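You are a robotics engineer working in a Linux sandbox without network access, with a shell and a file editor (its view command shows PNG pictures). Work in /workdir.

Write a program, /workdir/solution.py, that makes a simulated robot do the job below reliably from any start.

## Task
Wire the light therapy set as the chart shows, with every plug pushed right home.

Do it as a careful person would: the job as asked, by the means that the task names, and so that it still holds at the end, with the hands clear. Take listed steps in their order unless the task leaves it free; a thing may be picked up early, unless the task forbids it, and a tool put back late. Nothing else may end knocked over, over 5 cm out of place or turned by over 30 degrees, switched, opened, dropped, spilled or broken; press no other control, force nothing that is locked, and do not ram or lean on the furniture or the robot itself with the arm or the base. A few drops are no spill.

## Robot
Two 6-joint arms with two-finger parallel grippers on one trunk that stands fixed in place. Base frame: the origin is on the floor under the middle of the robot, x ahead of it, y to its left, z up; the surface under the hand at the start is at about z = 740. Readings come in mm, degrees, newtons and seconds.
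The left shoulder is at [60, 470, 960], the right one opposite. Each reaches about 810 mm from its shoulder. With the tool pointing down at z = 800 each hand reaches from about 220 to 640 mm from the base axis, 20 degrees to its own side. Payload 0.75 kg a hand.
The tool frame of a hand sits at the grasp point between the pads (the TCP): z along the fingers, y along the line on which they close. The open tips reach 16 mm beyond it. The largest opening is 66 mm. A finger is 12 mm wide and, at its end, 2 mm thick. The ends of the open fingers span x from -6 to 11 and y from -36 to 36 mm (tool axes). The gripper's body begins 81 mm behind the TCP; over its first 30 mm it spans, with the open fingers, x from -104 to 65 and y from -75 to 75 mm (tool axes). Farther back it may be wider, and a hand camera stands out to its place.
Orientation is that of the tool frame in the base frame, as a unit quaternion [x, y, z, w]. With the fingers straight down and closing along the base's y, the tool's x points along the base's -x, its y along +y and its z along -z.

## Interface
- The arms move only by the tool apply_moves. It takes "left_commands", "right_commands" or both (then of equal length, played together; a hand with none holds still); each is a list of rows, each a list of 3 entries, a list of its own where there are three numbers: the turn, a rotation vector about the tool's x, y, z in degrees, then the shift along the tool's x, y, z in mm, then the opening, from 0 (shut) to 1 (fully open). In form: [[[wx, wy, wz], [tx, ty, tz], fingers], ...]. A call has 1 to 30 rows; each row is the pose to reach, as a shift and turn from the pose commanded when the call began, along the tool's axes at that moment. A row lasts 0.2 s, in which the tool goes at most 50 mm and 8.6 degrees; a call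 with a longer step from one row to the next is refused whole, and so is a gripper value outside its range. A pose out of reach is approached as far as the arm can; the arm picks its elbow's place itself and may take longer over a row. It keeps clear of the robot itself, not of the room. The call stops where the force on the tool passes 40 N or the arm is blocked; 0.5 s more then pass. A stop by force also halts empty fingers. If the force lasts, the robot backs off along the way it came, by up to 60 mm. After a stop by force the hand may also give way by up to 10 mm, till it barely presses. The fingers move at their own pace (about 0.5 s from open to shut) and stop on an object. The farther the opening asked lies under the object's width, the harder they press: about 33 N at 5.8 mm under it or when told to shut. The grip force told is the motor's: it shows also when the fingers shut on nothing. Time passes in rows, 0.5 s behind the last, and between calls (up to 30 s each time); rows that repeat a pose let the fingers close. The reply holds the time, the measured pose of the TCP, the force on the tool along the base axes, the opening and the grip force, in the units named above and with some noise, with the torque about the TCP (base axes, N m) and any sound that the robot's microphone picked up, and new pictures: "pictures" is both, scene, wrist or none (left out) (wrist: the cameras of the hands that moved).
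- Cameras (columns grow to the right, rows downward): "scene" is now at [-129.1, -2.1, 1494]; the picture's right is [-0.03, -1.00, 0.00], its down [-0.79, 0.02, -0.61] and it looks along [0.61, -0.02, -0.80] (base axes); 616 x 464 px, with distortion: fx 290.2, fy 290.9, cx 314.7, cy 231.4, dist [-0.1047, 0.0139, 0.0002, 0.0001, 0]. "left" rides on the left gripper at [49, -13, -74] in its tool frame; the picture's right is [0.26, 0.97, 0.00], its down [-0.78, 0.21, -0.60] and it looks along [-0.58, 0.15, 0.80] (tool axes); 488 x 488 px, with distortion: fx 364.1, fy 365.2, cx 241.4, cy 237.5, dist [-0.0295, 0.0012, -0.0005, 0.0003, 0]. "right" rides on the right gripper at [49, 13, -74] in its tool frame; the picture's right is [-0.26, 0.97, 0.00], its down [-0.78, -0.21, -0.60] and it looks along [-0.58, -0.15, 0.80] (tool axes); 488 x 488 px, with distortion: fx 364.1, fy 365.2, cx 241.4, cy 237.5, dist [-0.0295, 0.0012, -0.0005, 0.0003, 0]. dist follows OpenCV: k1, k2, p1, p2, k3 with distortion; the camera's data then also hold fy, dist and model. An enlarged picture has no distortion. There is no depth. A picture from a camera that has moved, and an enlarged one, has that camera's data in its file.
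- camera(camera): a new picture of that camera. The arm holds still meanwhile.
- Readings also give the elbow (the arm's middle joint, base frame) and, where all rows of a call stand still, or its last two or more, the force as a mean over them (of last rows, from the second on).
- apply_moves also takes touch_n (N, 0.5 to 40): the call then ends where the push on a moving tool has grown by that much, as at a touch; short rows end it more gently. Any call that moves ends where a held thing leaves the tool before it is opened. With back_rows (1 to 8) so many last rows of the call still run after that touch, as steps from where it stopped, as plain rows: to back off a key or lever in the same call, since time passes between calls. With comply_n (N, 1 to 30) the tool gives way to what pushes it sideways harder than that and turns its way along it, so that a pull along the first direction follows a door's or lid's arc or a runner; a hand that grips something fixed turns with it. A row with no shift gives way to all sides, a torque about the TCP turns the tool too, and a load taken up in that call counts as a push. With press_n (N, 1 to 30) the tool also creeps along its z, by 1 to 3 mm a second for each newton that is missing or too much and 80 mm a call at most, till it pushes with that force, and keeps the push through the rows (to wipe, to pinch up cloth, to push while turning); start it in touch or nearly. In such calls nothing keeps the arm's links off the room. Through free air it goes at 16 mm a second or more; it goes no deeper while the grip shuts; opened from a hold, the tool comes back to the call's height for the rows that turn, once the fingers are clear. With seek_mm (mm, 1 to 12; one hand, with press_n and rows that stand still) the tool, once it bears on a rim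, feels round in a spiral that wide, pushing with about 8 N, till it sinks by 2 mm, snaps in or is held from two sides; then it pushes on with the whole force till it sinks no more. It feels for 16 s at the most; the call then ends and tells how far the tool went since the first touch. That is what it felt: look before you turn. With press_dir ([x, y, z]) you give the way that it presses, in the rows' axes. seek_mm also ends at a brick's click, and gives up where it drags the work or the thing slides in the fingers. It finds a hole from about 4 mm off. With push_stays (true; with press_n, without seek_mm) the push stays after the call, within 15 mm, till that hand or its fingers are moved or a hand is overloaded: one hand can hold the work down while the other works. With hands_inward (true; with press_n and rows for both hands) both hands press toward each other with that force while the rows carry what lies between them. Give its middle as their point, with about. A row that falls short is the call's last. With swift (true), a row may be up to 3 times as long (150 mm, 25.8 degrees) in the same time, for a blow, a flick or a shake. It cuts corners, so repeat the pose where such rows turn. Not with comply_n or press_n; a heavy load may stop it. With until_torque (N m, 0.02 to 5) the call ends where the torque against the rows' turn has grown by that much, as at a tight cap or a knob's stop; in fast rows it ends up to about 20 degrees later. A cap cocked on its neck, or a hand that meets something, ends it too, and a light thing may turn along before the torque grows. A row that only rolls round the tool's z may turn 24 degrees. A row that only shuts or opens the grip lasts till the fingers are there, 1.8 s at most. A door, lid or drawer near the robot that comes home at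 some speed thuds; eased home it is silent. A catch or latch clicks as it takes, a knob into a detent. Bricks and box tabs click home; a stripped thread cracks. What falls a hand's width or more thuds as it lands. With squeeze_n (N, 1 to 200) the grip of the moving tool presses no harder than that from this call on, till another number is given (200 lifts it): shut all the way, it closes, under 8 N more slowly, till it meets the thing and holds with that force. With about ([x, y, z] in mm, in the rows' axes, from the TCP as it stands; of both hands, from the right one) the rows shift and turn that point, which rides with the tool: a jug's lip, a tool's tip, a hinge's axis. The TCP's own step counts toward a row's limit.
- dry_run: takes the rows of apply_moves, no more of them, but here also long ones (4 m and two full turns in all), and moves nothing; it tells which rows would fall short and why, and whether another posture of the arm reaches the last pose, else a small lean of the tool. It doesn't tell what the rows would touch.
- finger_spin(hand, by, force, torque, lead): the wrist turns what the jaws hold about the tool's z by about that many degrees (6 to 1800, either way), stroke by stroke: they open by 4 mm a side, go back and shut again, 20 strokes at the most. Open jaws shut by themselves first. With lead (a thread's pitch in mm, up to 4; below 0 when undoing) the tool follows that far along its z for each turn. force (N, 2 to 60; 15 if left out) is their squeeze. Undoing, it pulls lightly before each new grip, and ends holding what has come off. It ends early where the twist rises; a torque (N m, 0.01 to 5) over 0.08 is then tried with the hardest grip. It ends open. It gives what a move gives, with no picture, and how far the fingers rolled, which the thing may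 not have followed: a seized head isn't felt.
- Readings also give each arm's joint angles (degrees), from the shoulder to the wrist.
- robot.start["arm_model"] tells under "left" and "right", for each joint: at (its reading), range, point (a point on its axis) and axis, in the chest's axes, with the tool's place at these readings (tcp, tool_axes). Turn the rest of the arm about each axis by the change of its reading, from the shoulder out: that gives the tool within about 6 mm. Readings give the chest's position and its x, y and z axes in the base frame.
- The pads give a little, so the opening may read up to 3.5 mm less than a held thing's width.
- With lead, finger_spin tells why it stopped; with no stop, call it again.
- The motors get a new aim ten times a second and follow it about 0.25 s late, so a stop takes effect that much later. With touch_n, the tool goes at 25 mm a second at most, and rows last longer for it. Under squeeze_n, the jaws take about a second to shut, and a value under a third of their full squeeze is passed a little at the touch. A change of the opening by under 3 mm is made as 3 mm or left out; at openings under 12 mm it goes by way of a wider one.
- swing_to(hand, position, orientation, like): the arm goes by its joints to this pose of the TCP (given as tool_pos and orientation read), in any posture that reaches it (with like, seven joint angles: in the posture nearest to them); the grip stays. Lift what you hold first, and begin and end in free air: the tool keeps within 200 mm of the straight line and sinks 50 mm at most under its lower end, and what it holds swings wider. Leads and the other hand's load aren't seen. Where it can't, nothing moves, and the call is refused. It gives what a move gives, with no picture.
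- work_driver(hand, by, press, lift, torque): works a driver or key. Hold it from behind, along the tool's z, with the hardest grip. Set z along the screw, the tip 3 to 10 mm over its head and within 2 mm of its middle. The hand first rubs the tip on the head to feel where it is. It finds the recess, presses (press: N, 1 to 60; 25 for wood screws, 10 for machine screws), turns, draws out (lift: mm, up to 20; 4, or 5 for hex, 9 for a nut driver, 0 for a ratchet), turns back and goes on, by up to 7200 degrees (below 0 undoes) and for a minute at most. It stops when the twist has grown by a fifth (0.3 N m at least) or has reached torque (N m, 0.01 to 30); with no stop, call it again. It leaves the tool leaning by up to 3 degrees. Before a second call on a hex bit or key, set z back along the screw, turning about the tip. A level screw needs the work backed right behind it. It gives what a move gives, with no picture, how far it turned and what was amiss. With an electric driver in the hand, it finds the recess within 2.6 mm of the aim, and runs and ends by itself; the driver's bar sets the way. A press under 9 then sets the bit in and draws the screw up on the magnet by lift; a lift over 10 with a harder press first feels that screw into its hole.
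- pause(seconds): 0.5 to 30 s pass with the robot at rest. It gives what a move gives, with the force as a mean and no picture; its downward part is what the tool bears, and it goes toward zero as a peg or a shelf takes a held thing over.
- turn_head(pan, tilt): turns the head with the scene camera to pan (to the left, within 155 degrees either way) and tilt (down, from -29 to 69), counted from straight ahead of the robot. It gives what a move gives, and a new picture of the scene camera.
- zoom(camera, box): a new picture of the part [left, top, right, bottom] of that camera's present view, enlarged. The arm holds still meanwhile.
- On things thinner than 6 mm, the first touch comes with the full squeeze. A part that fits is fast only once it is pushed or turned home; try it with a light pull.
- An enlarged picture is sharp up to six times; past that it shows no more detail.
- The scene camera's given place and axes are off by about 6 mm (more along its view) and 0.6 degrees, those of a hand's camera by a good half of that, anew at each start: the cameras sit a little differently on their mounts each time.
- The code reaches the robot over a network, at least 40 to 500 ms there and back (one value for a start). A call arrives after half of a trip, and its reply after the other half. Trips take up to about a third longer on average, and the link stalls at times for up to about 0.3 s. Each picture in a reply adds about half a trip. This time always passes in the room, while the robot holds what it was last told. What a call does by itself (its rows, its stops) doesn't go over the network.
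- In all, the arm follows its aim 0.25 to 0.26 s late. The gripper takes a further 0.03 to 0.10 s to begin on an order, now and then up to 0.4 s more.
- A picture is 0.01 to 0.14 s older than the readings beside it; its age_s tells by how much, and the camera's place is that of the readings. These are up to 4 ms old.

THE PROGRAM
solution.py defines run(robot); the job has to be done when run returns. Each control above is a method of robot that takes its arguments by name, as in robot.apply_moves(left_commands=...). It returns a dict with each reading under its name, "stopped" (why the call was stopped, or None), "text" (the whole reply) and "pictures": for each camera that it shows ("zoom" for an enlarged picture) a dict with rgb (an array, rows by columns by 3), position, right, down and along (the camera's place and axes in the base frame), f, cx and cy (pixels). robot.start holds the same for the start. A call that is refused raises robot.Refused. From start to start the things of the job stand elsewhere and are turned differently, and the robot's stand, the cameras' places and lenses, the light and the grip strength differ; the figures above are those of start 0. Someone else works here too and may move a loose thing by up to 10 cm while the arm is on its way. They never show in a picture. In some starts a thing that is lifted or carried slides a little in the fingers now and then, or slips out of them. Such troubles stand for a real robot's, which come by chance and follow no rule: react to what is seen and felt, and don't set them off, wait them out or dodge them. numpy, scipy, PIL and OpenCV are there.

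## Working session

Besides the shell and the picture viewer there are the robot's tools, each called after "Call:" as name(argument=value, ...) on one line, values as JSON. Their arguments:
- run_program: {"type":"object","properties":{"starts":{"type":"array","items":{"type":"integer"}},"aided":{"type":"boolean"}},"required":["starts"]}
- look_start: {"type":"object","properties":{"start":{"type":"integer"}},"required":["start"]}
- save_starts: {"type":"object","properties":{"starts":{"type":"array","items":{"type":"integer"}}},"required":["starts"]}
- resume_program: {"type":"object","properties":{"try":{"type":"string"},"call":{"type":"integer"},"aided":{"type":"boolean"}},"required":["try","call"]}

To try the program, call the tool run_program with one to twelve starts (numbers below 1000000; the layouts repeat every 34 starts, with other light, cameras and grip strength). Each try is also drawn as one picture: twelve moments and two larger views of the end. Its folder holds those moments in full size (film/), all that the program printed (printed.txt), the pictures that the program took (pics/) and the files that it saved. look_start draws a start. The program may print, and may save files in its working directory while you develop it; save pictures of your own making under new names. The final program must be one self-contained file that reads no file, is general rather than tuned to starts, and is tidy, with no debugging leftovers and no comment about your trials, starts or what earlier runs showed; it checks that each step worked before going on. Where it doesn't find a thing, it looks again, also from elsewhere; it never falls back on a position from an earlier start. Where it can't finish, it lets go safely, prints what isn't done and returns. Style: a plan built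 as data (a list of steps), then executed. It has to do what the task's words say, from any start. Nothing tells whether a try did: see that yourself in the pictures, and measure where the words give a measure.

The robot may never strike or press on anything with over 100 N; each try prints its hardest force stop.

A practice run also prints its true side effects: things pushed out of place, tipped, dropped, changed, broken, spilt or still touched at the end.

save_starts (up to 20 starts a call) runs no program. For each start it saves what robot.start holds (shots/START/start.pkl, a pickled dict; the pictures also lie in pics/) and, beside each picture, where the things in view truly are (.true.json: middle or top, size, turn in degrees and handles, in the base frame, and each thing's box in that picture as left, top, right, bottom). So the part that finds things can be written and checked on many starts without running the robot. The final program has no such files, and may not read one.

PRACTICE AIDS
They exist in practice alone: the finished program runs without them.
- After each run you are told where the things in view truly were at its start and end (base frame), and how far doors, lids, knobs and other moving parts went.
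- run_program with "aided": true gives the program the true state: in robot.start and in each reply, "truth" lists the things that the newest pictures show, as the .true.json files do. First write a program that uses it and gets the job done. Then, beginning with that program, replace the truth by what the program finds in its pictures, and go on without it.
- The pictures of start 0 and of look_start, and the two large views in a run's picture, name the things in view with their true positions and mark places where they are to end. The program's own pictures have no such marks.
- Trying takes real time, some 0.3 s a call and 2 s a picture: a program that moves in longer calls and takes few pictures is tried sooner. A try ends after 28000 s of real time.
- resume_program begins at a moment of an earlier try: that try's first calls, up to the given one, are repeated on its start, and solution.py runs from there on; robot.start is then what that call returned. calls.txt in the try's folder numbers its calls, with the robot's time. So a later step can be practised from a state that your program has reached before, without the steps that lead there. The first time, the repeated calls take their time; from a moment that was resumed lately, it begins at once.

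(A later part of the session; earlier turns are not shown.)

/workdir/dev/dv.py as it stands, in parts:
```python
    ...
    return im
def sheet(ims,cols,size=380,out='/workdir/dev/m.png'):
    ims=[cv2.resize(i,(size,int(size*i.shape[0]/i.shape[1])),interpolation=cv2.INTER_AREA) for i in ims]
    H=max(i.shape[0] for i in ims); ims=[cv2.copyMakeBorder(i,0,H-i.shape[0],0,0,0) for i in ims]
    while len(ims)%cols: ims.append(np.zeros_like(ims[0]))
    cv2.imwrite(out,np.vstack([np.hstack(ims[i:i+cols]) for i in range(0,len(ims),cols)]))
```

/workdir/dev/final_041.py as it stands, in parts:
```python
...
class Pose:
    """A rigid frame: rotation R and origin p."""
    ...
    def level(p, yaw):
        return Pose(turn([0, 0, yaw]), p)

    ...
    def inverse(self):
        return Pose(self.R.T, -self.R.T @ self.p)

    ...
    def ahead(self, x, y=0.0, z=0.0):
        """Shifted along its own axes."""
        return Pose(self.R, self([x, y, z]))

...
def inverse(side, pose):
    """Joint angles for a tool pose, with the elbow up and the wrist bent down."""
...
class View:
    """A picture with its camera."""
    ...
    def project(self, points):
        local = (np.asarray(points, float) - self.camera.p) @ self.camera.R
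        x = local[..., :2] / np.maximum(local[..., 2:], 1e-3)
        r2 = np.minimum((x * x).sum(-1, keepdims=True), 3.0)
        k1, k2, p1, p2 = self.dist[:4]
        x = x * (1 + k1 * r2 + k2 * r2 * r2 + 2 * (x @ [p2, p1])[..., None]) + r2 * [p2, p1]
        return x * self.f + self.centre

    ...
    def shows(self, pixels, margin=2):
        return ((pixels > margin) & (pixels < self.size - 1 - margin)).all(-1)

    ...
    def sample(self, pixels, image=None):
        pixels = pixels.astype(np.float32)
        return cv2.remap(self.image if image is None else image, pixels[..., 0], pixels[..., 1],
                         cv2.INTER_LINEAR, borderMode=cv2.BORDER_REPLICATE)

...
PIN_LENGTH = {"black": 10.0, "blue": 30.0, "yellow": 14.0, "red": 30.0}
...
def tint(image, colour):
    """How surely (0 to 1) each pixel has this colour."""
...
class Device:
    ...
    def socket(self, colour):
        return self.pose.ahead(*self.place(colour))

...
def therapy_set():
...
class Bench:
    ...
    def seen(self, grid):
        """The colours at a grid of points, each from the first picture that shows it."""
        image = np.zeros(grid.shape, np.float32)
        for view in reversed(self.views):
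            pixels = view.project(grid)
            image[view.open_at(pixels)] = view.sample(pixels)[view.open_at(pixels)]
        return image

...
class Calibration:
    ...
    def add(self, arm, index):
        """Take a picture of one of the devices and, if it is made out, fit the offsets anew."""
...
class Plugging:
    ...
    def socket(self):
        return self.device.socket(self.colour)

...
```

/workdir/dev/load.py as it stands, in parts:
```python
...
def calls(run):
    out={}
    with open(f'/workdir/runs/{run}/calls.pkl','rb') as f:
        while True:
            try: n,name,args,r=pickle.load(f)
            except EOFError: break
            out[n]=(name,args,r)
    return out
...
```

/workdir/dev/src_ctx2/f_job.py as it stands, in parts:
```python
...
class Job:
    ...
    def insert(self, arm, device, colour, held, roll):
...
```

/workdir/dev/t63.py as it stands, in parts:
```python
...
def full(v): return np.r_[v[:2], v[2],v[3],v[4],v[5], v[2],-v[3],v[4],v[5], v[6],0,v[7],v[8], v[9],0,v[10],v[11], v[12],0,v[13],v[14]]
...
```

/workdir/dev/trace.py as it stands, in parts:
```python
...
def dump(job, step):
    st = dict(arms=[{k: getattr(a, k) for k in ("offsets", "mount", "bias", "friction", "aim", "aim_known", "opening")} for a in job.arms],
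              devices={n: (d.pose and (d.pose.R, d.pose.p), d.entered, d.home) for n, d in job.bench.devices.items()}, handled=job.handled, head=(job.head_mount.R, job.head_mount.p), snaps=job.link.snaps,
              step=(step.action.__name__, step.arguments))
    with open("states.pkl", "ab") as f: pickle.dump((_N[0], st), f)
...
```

```bash
cd /workdir; cat dev/t77.py; ls runs/041_start361; cat dev/truth.py; cat dev/t76.py dev/t78.py | head -60; ls shots | head -50
```

```text
import sys,glob,cv2,numpy as np
rows=[]
for d in sorted(glob.glob('/workdir/runs/'+sys.argv[1]+'*')):
    fs=sorted(glob.glob(d+'/pics/*.png'))[-8:]
    ims=[cv2.imread(f)[::-1,::-1][190:320,150:340].copy() for f in fs]
    cv2.putText(ims[0],d[-3:],(2,14),0,.5,(255,0,255),2); rows.append(np.hstack(ims))
cv2.imwrite('/tmp/m.png',np.vstack(rows))
calls.txt
film
film.png
pics
printed.txt
solution.py
"""python3 dev/truth.py prefix: true plug gaps and device shifts of aided runs"""
import sys,glob; sys.path.insert(0,'/workdir/dev')
from dv import *
TN={'controller':'light controller','blue panel':'blue light panel','red panel':'red light panel','timer':'session timer','power pack':'power pack'}
for d in sorted(glob.glob(f'/workdir/runs/{sys.argv[1]}*')):
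    run=d.split('/')[-1]; C=calls(run); first={}; last={}; plugs=[]
    for n in C:
        for t in C[n][2].get('truth',[]):
            if 'plug' in t['name']: plugs.append((n,t))
            elif 'yaw' in t: first.setdefault(t['name'],t); last[t['name']]=t
    gaps=[]
    for name,dev in therapy_set().items():
        t=last[TN[name]]; dev.pose=Pose.level([*t['centre'][:2],740],t['yaw']+90).ahead(-dev.size[0]/2)
        for c in dev.sockets:
            s=dev.socket(c); mid=(PIN_LENGTH[c]-38)/2
            near=[p for n,p in plugs if p['name']==c+' plug' and norm(np.array(p['centre'])-s.p)<45]
            gaps.append(round(mid-s.inverse()(near[-1]["centre"])[0],1) if near else 99)
    moved={k.split()[-1 if 'light' in k[:5] or 'sess' in k else 0]:(round(norm(np.subtract(last[k]['centre'],first[k]['centre']))),round(wrap(last[k]['yaw']-first[k]['yaw']))) for k in first}
    print(run,[float(g) for g in gaps],{k:v for k,v in moved.items() if v!=(0,0)})
"""first-survey finding under colour/brightness/blur perturbations"""
import sys,glob,time; sys.path.insert(0,'/workdir/dev')
from t42 import *
runs=sorted(os.path.basename(r) for p in sys.argv[2:] for r in glob.glob(f'/workdir/runs/{p}*'))
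rng=np.random.default_rng(int(sys.argv[1]))
for run in runs:
    C=calls(run); z=[k for k in sorted(C) if C[k][0]=='zoom' and C[k][1]['camera']=='scene'][:3]
    vs=[View(pic(run,C,k)) for k in z]
    T=open(f'runs/{run}/trace.txt').read(); ref={}
    if 'STEP connect' not in T: continue
    for m in re.finditer(r'survey ([a-z ]+) \d \(array\(\[(.*?)\]\)',T[T.index('STEP connect'):][:2500]): ref.setdefault(m[1],np.array(eval(m[2])))
    g=np.exp(rng.normal(0,.03,3)+rng.normal(0,.1)); blur=rng.uniform(.2,.8)
    for v in vs: v.image=np.clip(cv2.GaussianBlur(v.image,(0,0),blur)*g+rng.normal(0,2,v.image.shape),0,255).astype(np.float32)
    b=Bench(); t=time.time(); miss=b.locate(vs); out=[]
    for n,d in b.devices.items():
        out.append(f"{d.best_fit:.2f}/{norm(d.pose.p-ref[n]) if d.pose and n in ref else -1:3.0f}")
    bad=miss or any(norm(d.pose.p-ref[n])>38 for n,d in b.devices.items())
    pl=''
    if not miss:
        b.views=[b.masked(v) for v in vs]; P=[b.loose_plugs(c) for c in PIN_LENGTH]; pl=[[round(s,1) for s,_ in p] for p in P]
        bad=bad or any(len(p)<2 or p[1][0]<.9 for p in P)
    print('BAD' if bad else 'ok',run[:3],run[9:].ljust(3),g,miss,*out,pl,flush=True)
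"""foreign cords round the plug at each hover, and what followed"""
import sys,glob; sys.path.insert(0,'/workdir/dev')
from t42 import *
out=[]
for run in sorted(os.path.basename(r) for p in sys.argv[1:] for r in glob.glob(f'/workdir/runs/{p}*')):
    C=calls(run); S=states(run); st=S[max(S)]; link=FakeLink(int(run.split('start')[1])%34); A={n:Arm(link,n) for n in SIDE}
    for a,s in zip(A.values(),st['arms']): a.offsets,a.mount=s['offsets'],s['mount']
    L=open(f'runs/{run}/trace.txt').read().split('\n'); n=0
    for i,l in enumerate(L):
        if l.startswith('STEP'): arg=re.findall(r"'([\w ]+)'",l)
        m=re.match(r'\s+leads (\d+) (\w+)',l)
        if m: n,arm=int(m[1]),A[m[2]]
        if l.startswith(('way','ferry')): yaw=float(re.search(r'\] (\S+)',l)[1])
        if l.startswith('hover'):
            b=re.findall(r'\[([^\]]*)\]',l); p=np.array(b[2].split(),float); d=np.array(b[3].split(),float)
            plug=Pose.level(p,yaw)*Pose(turn(d[3:])); v=getview(run,C,n+1,arm)
            rest=list(itertools.takewhile(lambda x:not x.startswith('STEP'),L[i+1:]))
            what=next((x[8:] for x in rest if x.startswith('SETBACK')),'ok')
            dev=max([norm(np.array(re.findall(r'\[([^\]]*)\]',x)[1].split(),float)[:2]) for x in rest if x.startswith('carry')],default=0)
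            def sh(xs,ys,z):
                seen=v.sample(v.project(plug([[(x,y,z) for x in xs] for y in ys])))
                return max((round(float(cord_tint(seen,o).mean()),2),o) for o in PIN_LENGTH if o not in (arg[1],'black'))
            f=[sh(range(-27,-5),(-3,0,3),8.5),sh(range(-46,-24),(-2,0,2),7),max(sh(range(-28,-6),s*np.arange(8,14),0) for s in (1,-1))]
            out.append((run,n+1,arg[1],arm.name,round(dev),what,plug.R,plug.p,v.camera.R,v.camera.p))

print(len(out)); pickle.dump(out,open('dev/hovers.pkl','wb'))
0
1
10
11
12
13
14
15
16
17
18
19
2
20
21
22
23
24
25
26
27
28
29
3
30
31
32
33
4
5
6
7
8
9
```

```bash
cd /workdir && cat > dev/t98.py <<'E'
"""python3 dev/t98.py file : each true end plug vs the socket at the layout's START pose (along gap, sideways)"""
import sys,glob,json; sys.path.insert(0,'/workdir/dev')
exec(open('/workdir/dev/final_041.py').read())
TN={'controller':'light controller','blue panel':'blue light panel','red panel':'red light panel','timer':'session timer','power pack':'power pack'}
import pickle,os
if os.path.exists('/workdir/dev/layouts.pkl'): LAY=pickle.load(open('/workdir/dev/layouts.pkl','rb'))
else:
    LAY={k:{} for k in range(34)}
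    for k in LAY:
        for f in glob.glob(f'/workdir/shots/{k}/**/*.true.json',recursive=True):
            T=json.load(open(f)); T=T if isinstance(T,list) else next(v for v in T.values() if isinstance(v,list))
            for t in T:
                if t['name'] in TN.values(): LAY[k].setdefault(t['name'],t)
    from load import calls
    for d in sorted(glob.glob('/workdir/runs/*/calls.pkl')):
        run=d.split('/')[-2]
        try: k=int(run.split('start')[1].split('_')[0])%34
        except: continue
        if len(LAY[k])==5 or run[:3] not in ('018','019','023','026','028','031','040'): continue
        C=calls(run)
        for n in sorted(C)[:60]:
            for t in C[n][2].get('truth',[]):
                if t['name'] in TN.values(): LAY[k].setdefault(t['name'],t)
    pickle.dump(LAY,open('/workdir/dev/layouts.pkl','wb'))
for line in open(sys.argv[1]):
    w=line.split(); k=int(w[0]); P=np.array(w[1:],float).reshape(4,2,2); P=dict(zip(('red','yellow','black','blue'),P)); out=[]
    for name,dev in therapy_set().items():
        t=LAY[k%34].get(TN[name])
        if not t: out.append(f'{name[:5]} ?'); continue
        dev.pose=Pose.level([*t['centre'][:2],740],t['yaw']+90).ahead(-dev.size[0]/2)
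        for c in dev.sockets:
            s=dev.socket(c); mid=(PIN_LENGTH[c]-38)/2
            p=min((s.inverse()([*p,770]) for p in P[c]),key=norm)
            out.append(f'{name[:4]}.{c[:3]} {mid-p[0]:4.1f}/{p[1]:4.1f}')
    print(k,' '.join(out))
E
cat > dev/end041.txt <<'E'
361 520 -198 536 -70 518 -21 534 -329 496 82 538 370 554 210 516 32
362 547 -259 526 -128 518 -76 539 -399 516 28 532 309 532 151 526 -24
369 546 -212 501 -84 495 -32 535 -359 538 346 497 73 543 202 505 20
353 524 -298 519 -186 517 -133 542 -473 527 -29 557 247 525 89 531 -82
358 528 -85 519 28 511 79 543 -215 509 184 572 448 560 292 519 132
356 541 -148 497 -29 496 23 530 -306 507 127 525 391 540 253 511 74
363 536 -310 509 -171 512 -119 513 -450 533 -16 526 259 569 88 531 -70
366 523 -166 516 -37 506 14 528 -306 499 119 529 400 555 252 512 67
367 569 -197 507 -74 497 -23 554 -350 490 82 545 359 544 218 502 30
370 525 -179 500 -73 495 -21 532 -331 499 84 535 348 545 221 506 31
371 531 -198 512 -79 510 -26 554 -340 522 78 519 345 561 178 525 25
352 520 -214 526 -78 518 -26 531 -338 516 78 503 357 515 204 526 26
E
python3 dev/t98.py dev/end041.txt; python3 dev/t77.py 041
```

```text
361 cont.bla  0.2/ 1.6 cont.blu  0.1/ 0.7 cont.yel  0.2/ 0.3 cont.red -0.1/ 0.8 blue.blu  0.8/ 1.3 red .red  0.8/-0.1 time.yel -0.4/-0.5 powe.bla  0.3/ 0.4
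362 cont.bla  0.0/ 0.0 cont.blu  0.0/ 0.0 cont.yel  0.0/ 0.0 cont.red  0.0/ 0.0 blue.blu  0.1/ 0.0 red .red -0.1/ 0.3 time.yel -0.2/ 0.6 powe.bla  0.0/ 0.1
369 cont.bla  1.2/ 0.2 cont.blu  0.4/-0.3 cont.yel -0.3/-0.8 cont.red -1.0/-0.4 blue.blu  0.4/-0.1 red .red -0.1/ 0.3 time.yel -0.3/ 0.3 powe.bla  0.6/ 0.9
353 cont.bla -0.4/ 0.7 cont.blu  0.1/ 0.4 cont.yel  0.7/ 0.3 cont.red  1.2/-0.2 blue.blu  0.0/ 2.5 red .red  0.3/-0.8 time.yel -0.5/-0.1 powe.bla  0.6/-0.2
358 cont.bla  0.0/ 0.0 cont.blu  0.0/ 0.0 cont.yel  0.0/-1.0 cont.red  0.0/ 0.0 blue.blu -0.1/-0.3 red .red  0.2/-0.1 time.yel -0.1/-0.6 powe.bla  0.6/ 0.2
356 cont.bla  0.5/-0.6 cont.blu -0.8/-0.5 cont.yel -1.1/-1.1 cont.red -1.3/-0.5 blue.blu -0.6/ 0.4 red .red -0.3/ 0.8 time.yel  0.3/ 0.8 powe.bla  1.0/-1.1
363 cont.bla  0.5/ 0.2 cont.blu  0.3/-0.8 cont.yel -0.2/-0.8 cont.red -1.0/-0.2 blue.blu  0.1/ 1.7 red .red  1.1/-6.0 time.yel -0.4/ 0.8 powe.bla  0.3/ 0.4
366 cont.bla -0.1/ 2.0 cont.blu -0.3/ 1.4 cont.yel  0.4/ 0.8 cont.red  1.1/ 1.3 blue.blu  0.3/ 0.8 red .red -0.2/ 0.6 time.yel -0.4/ 0.7 powe.bla  0.5/-0.1
367 cont.bla -1.0/ 0.9 cont.blu -0.3/ 0.4 cont.yel -0.5/-0.3 cont.red  0.2/ 0.3 blue.blu -0.4/-0.2 red .red  1.5/-0.8 time.yel -0.6/ 0.6 powe.bla  0.5/-1.1
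370 cont.bla -0.8/ 1.3 cont.blu -0.5/ 0.7 cont.yel -0.3/ 0.2 cont.red  0.0/ 0.5 blue.blu  1.0/ 0.5 red .red -0.6/-0.4 time.yel -0.4/ 0.2 powe.bla  0.4/-0.3
371 cont.bla -0.7/ 1.7 cont.blu -0.2/ 1.4 cont.yel  0.5/ 1.0 cont.red  0.0/ 0.6 blue.blu  0.3/-0.1 red .red  0.5/ 0.0 time.yel  1.0/-1.4 powe.bla  0.8/ 0.5
352 cont.bla  0.0/ 0.0 cont.blu  0.0/ 0.0 cont.yel  0.0/ 0.0 cont.red  0.0/ 0.0 blue.blu  0.6/ 1.4 red .red  0.5/-0.8 time.yel -0.5/ 1.8 powe.bla  0.8/ 0.2
```

View /tmp/m.png

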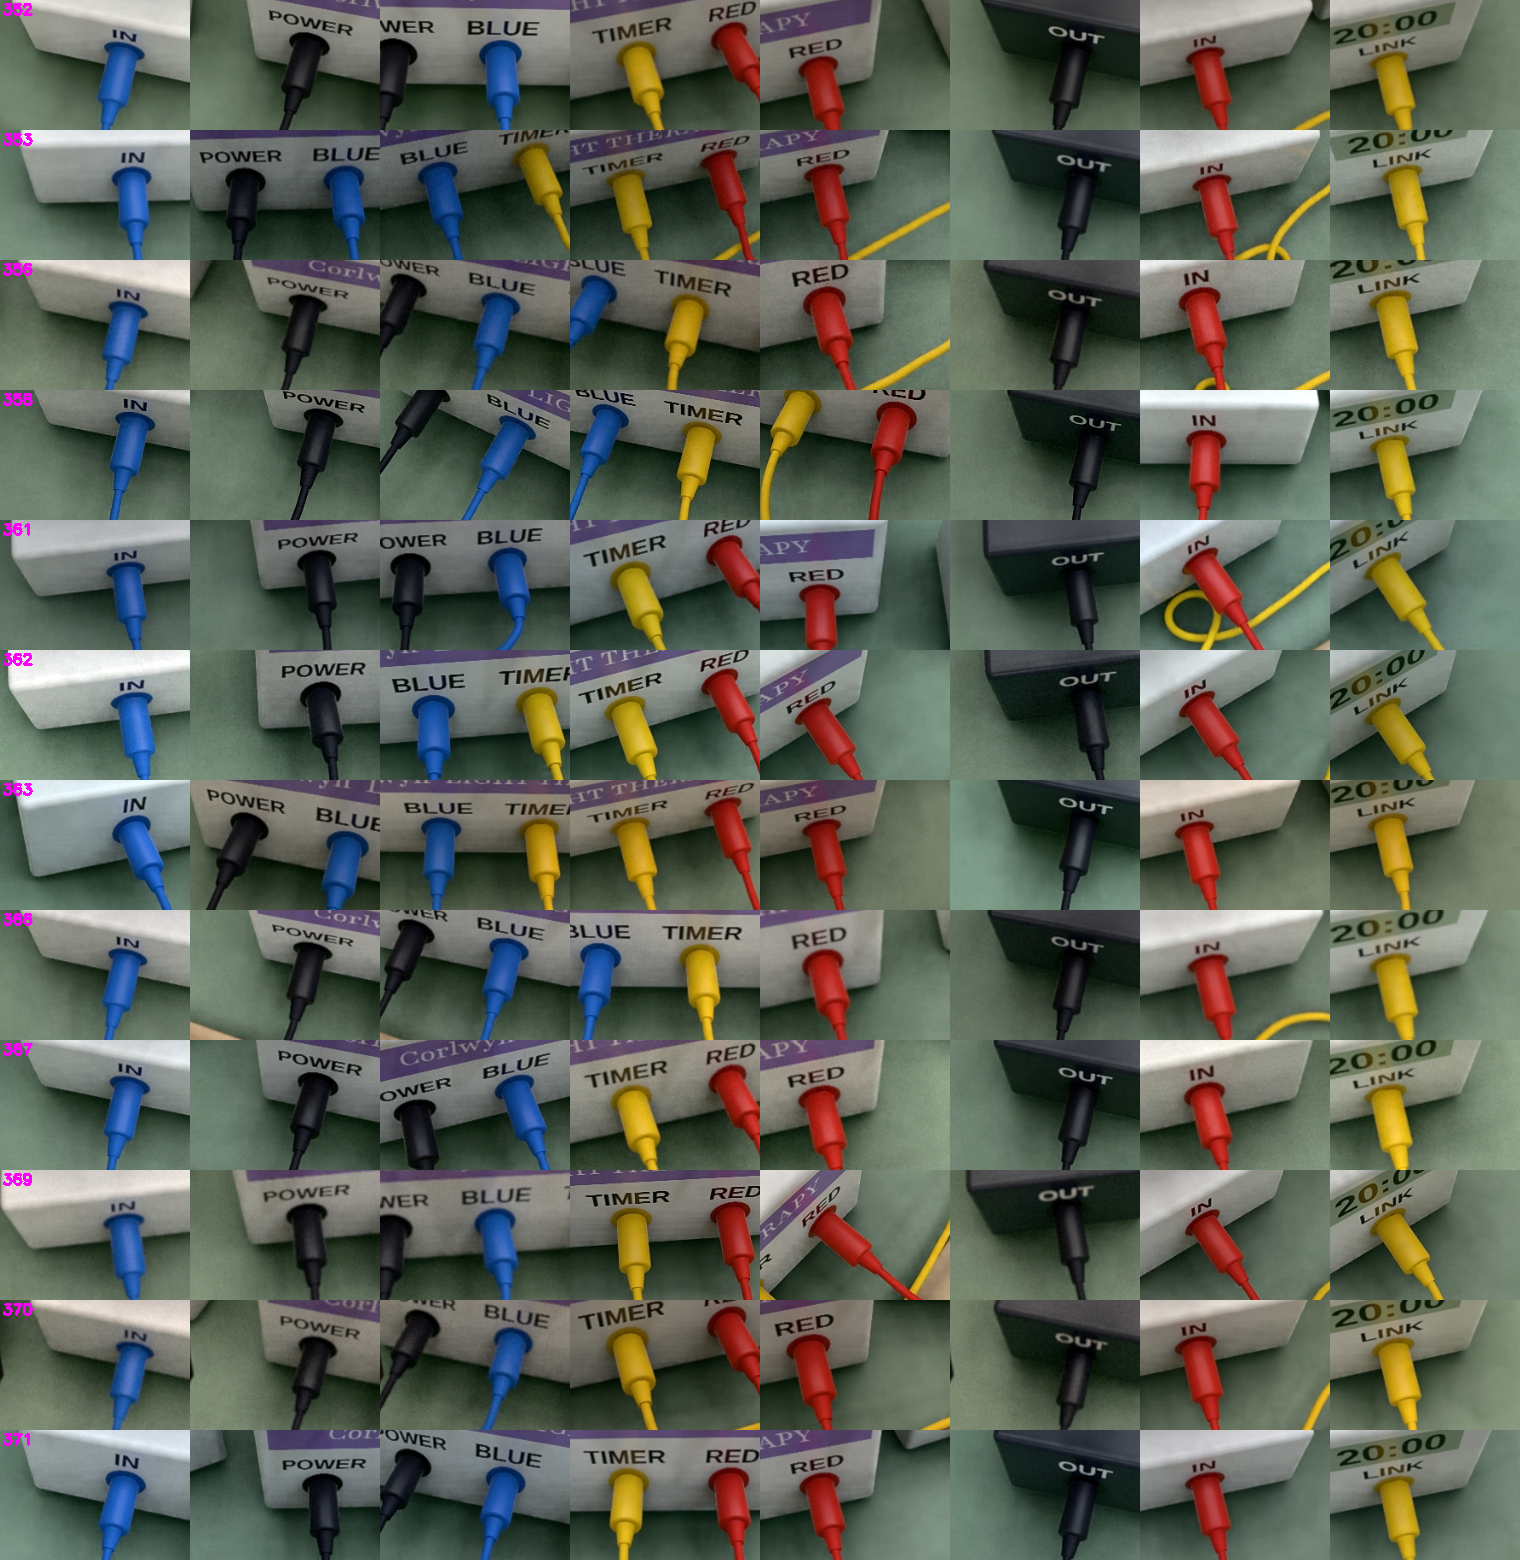

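```bash
cd /workdir; ls runs/041_start361/pics | head -20; ls runs/041_start361/pics | wc -l; head -12 runs/041_start361/calls.txt | cut -c1-200; cat runs/041_start361/pics/$(ls runs/041_start361/pics | grep zoom.json | head -1)
```

```text
000_left.json
000_left.png
000_right.json
000_right.png
000_scene.json
000_scene.png
006_scene.json
006_scene.png
007_zoom.json
007_zoom.png
008_zoom.json
008_zoom.png
009_zoom.json
009_zoom.png
010_zoom.json
010_zoom.png
012_zoom.json
012_zoom.png
013_zoom.json
013_zoom.png
404
1 2.5 s apply_moves
2 3.6 s swing_to
3 5.8 s apply_moves
4 6.9 s swing_to
5 8.3 s turn_head
6 8.8 s zoom
7 9.3 s zoom
8 9.8 s zoom
9 22.4 s zoom
10 22.9 s zoom
11 23.4 s zoom
12 27.5 s apply_moves
{"position": [-126.2, 0.1, 1497.7], "right": [0.0013, -1.0, 0.0], "down": [-0.7661, -0.001, -0.6427], "along": [0.6427, 0.0008, -0.7661], "f": 814.8, "cx": 671.8, "cy": 219.5, "age_s": 0.024}
```

```bash
cd /workdir && cat > dev/t99.py <<'E'
"""python3 dev/t99.py RUN (all surveys) | PREFIX ends (first+last survey of each try) -> dev/m.png ; works on final runs"""
import sys,glob,json,os
exec(open('/workdir/dev/final_041.py').read())
k=2.0
xs,ys=np.arange(660,215,-k),np.arange(530,-530,-k)
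grid=np.dstack([*np.meshgrid(xs,ys,indexing='ij'),np.full((len(xs),len(ys)),749.)])
def surveys(d):
    fs=sorted(glob.glob(d+'/pics/*_zoom.json'),key=lambda f:int(os.path.basename(f).split('_')[0]))
    fs=[f for f in fs if json.load(open(f))['position'][2]>1400]
    return [fs[i:i+3] for i in range(0,len(fs),3)]
def top(g,tag=''):
    im=np.zeros(grid.shape,np.float32)
    for f in g:
        p=json.load(open(f)); p['rgb']=cv2.imread(f[:-4]+'png'); v=View(p); px=v.project(grid); s=v.shows(px); im[s]=v.sample(px)[s]
    im=np.ascontiguousarray(im.astype(np.uint8)); cv2.putText(im,tag+os.path.basename(g[0]).split('_')[0],(3,14),0,0.5,(255,0,255),1); return im
if len(sys.argv)>2:
    ims=[]
    for d in sorted(glob.glob('/workdir/runs/'+sys.argv[1]+'*')):
        S=surveys(d); a,b=top(S[0]),top(S[-1],d[-3:]+' ')
        m=cv2.morphologyEx((tint(a[...,::-1].astype(np.float32),'wooden')>.5).astype(np.uint8),cv2.MORPH_CLOSE,np.ones((9,9)))
        m[:85]=0; m[-14:]=0
        c=max(cv2.findContours(m,0,2)[0],key=cv2.contourArea); cv2.polylines(b,[np.round(cv2.boxPoints(cv2.minAreaRect(c))).astype(np.int32)],True,(255,0,255),1); ims.append(b)
else: ims=[top(g) for g in surveys('/workdir/runs/'+sys.argv[1])[2:]]
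while len(ims)%3: ims.append(0*ims[0])
cv2.imwrite('/workdir/dev/m.png',np.vstack([np.hstack(ims[i:i+3]) for i in range(0,len(ims),3)]))
E
python3 dev/t99.py 041_start361 && cp dev/m.png dev/m1.png && python3 dev/t99.py 041 ends
```

```text
(no output)
```

View /workdir/dev/m1.png

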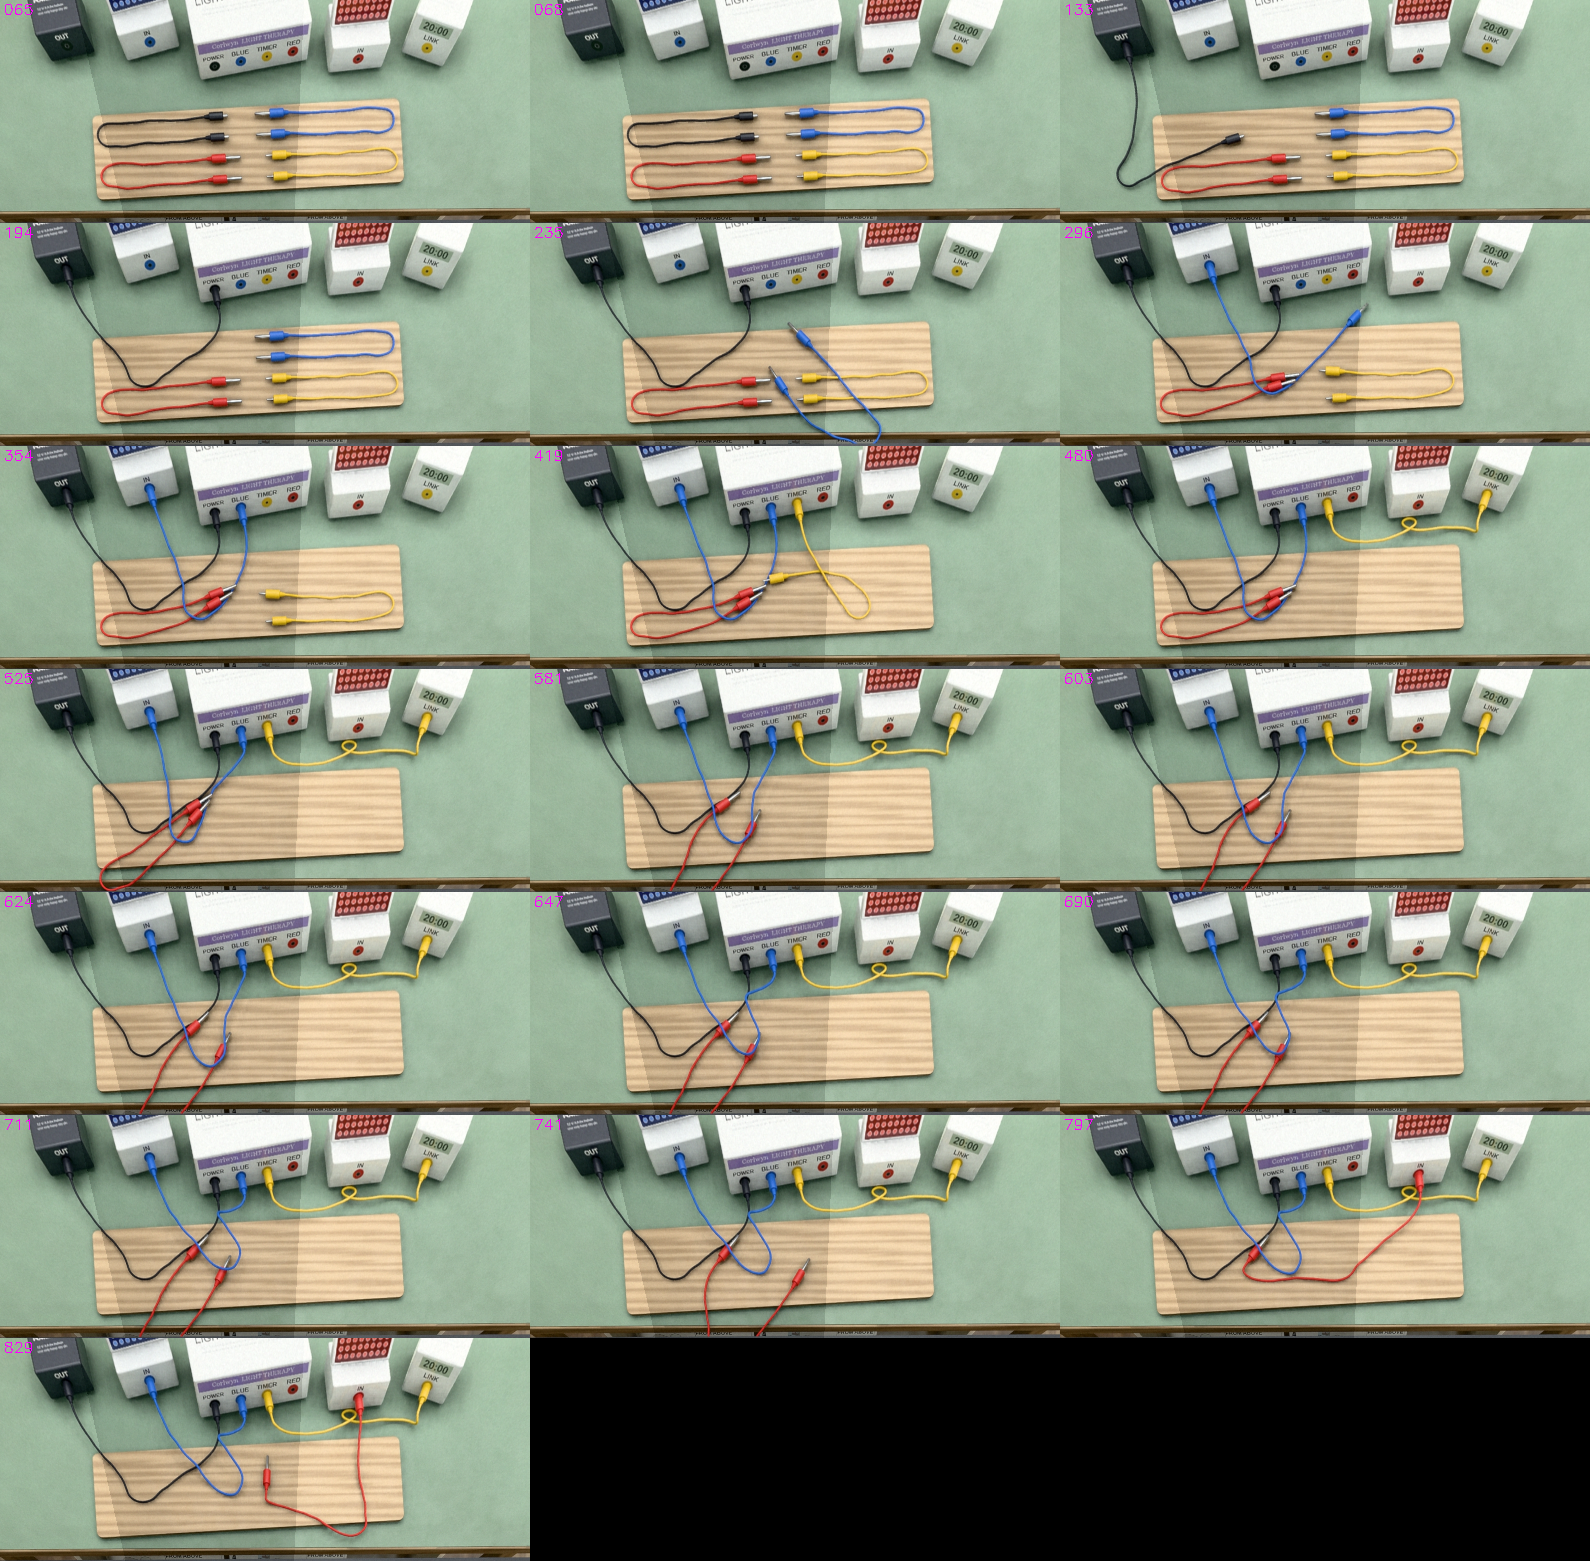

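View /workdir/dev/m.png

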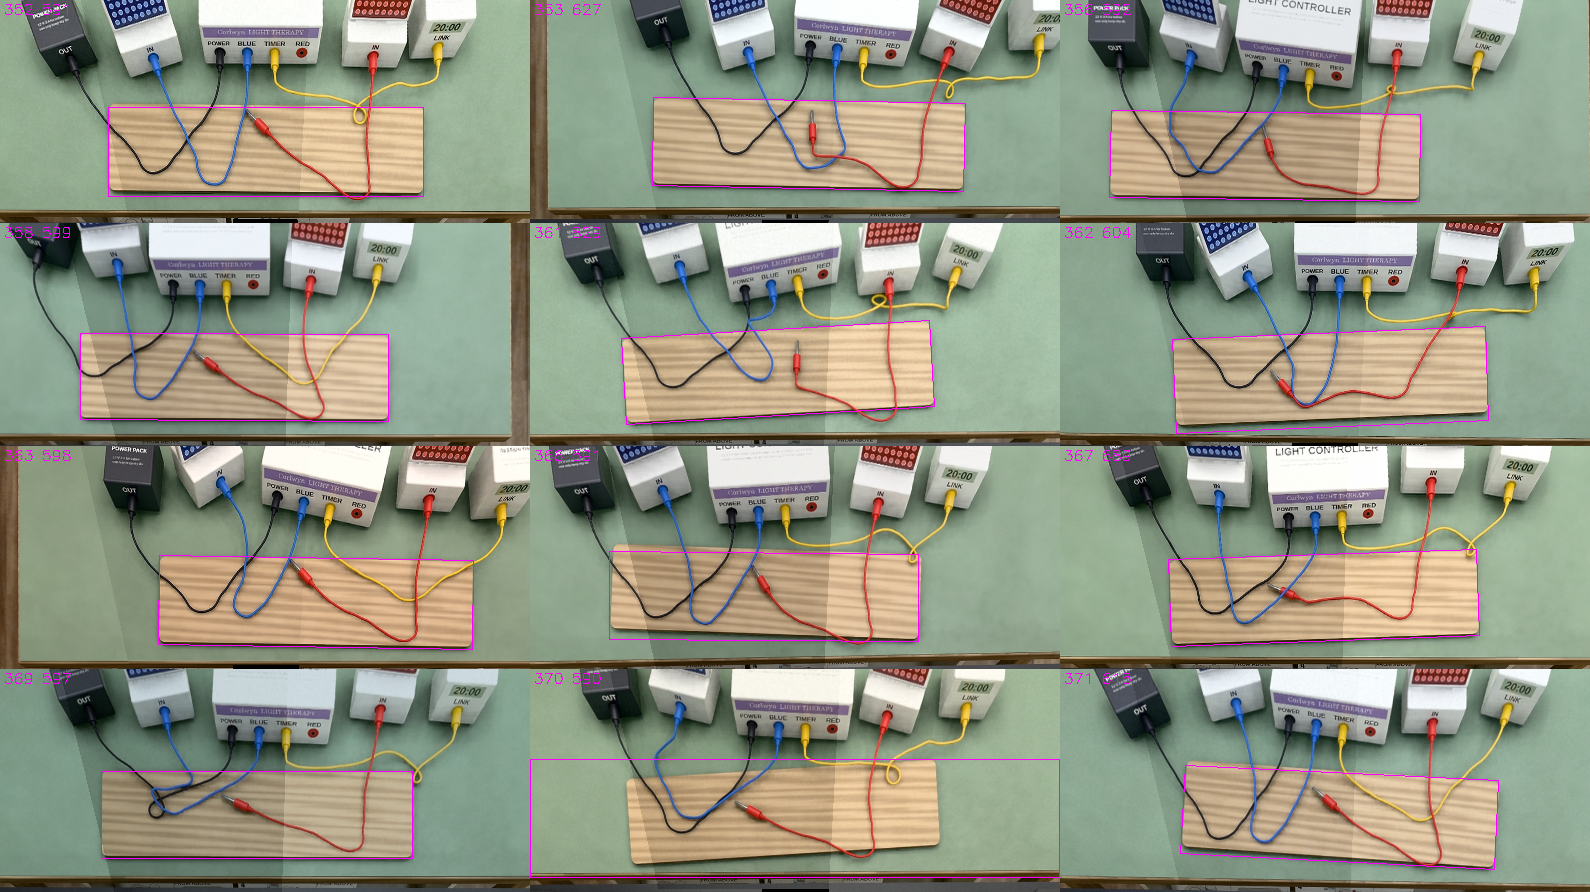

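```bash
cd /workdir; cat > dev/t100.py <<'E'
import sys,glob,json,os,pickle
exec(open('/workdir/dev/final_041.py').read())
B={}
for k in range(34):
    for f in glob.glob(f'/workdir/shots/{k}/**/*.true.json',recursive=True):
        T=json.load(open(f)); T=T if isinstance(T,list) else next(v for v in T.values() if isinstance(v,list))
        for t in T:
            if t['name']=='lead board': B[k]=Pose.level([*t['centre'][:2],749],t['yaw']+90)
rows=[];seen=set()
for d in sorted(glob.glob('/workdir/runs/0*'))+sorted(glob.glob('/workdir/shots/*')):
    try: s=int(d.split('start')[1]) if 'runs' in d else int(d.split('/')[-1])
    except: continue
    if s in seen or s%34 not in B: continue
    if not os.path.exists(d+'/pics/000_scene.json'): continue
    seen.add(s)
    for cam in ('scene','left','right'):
        f=d+f'/pics/000_{cam}.json'
        if not os.path.exists(f): continue
        p=json.load(open(f)); p['rgb']=cv2.imread(f[:-4]+'png')[...,::-1]; v=View(p)
        def col(xs):
            px=v.project(B[s%34]([(x,y,0) for x in xs for y in range(-270,271,6)])); px=px[v.shows(px)&((px[:,1]<300)|(cam=='scene'))]
            return v.sample(px[None])[0] if len(px)>30 else None
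        b,t=col(range(-55,56,5)),col([-125,-120,115,120,125,130])
        if b is not None and t is not None: rows.append((s,cam,b,t))
pickle.dump(rows,open('/workdir/dev/wood.pkl','wb'))
b=np.array([np.median(r[2],0) for r in rows]); t=np.array([np.median(r[3],0) for r in rows])
print(len(rows))
for name,f in (('r/b',lambda c:c[:,0]/(c[:,2]+1)),('r/g',lambda c:c[:,0]/(c[:,1]+1)),('rr/gb',lambda c:c[:,0]/np.sqrt(c[:,1]*c[:,2]))):
    fb=np.array([np.median(f(r[2])) for r in rows]); ft=np.array([np.median(f(r[3])) for r in rows])
    print(name,'board',np.percentile(fb,[0,1,5,50,95,100]).round(3),'table',np.percentile(ft,[0,5,50,90,95,99,100]).round(3))
E
python3 dev/t100.py
```

```text
390
r/b board [1.065 1.237 1.298 1.407 1.546 1.679] table [0.73  0.898 0.973 1.051 1.087 1.159 1.37 ]
r/g board [0.962 1.052 1.088 1.141 1.196 1.263] table [0.701 0.803 0.846 0.883 0.9   0.959 1.011]
rr/gb board [1.019 1.151 1.201 1.274 1.372 1.467] table [nan nan nan nan nan nan nan]/workdir/dev/t100.py:28: RuntimeWarning: divide by zero encountered in divide
  for name,f in (('r/b',lambda c:c[:,0]/(c[:,2]+1)),('r/g',lambda c:c[:,0]/(c[:,1]+1)),('rr/gb',lambda c:c[:,0]/np.sqrt(c[:,1]*c[:,2]))):
/workdir/dev/t100.py:28: RuntimeWarning: invalid value encountered in divide
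  for name,f in (('r/b',lambda c:c[:,0]/(c[:,2]+1)),('r/g',lambda c:c[:,0]/(c[:,1]+1)),('rr/gb',lambda c:c[:,0]/np.sqrt(c[:,1]*c[:,2]))):
```

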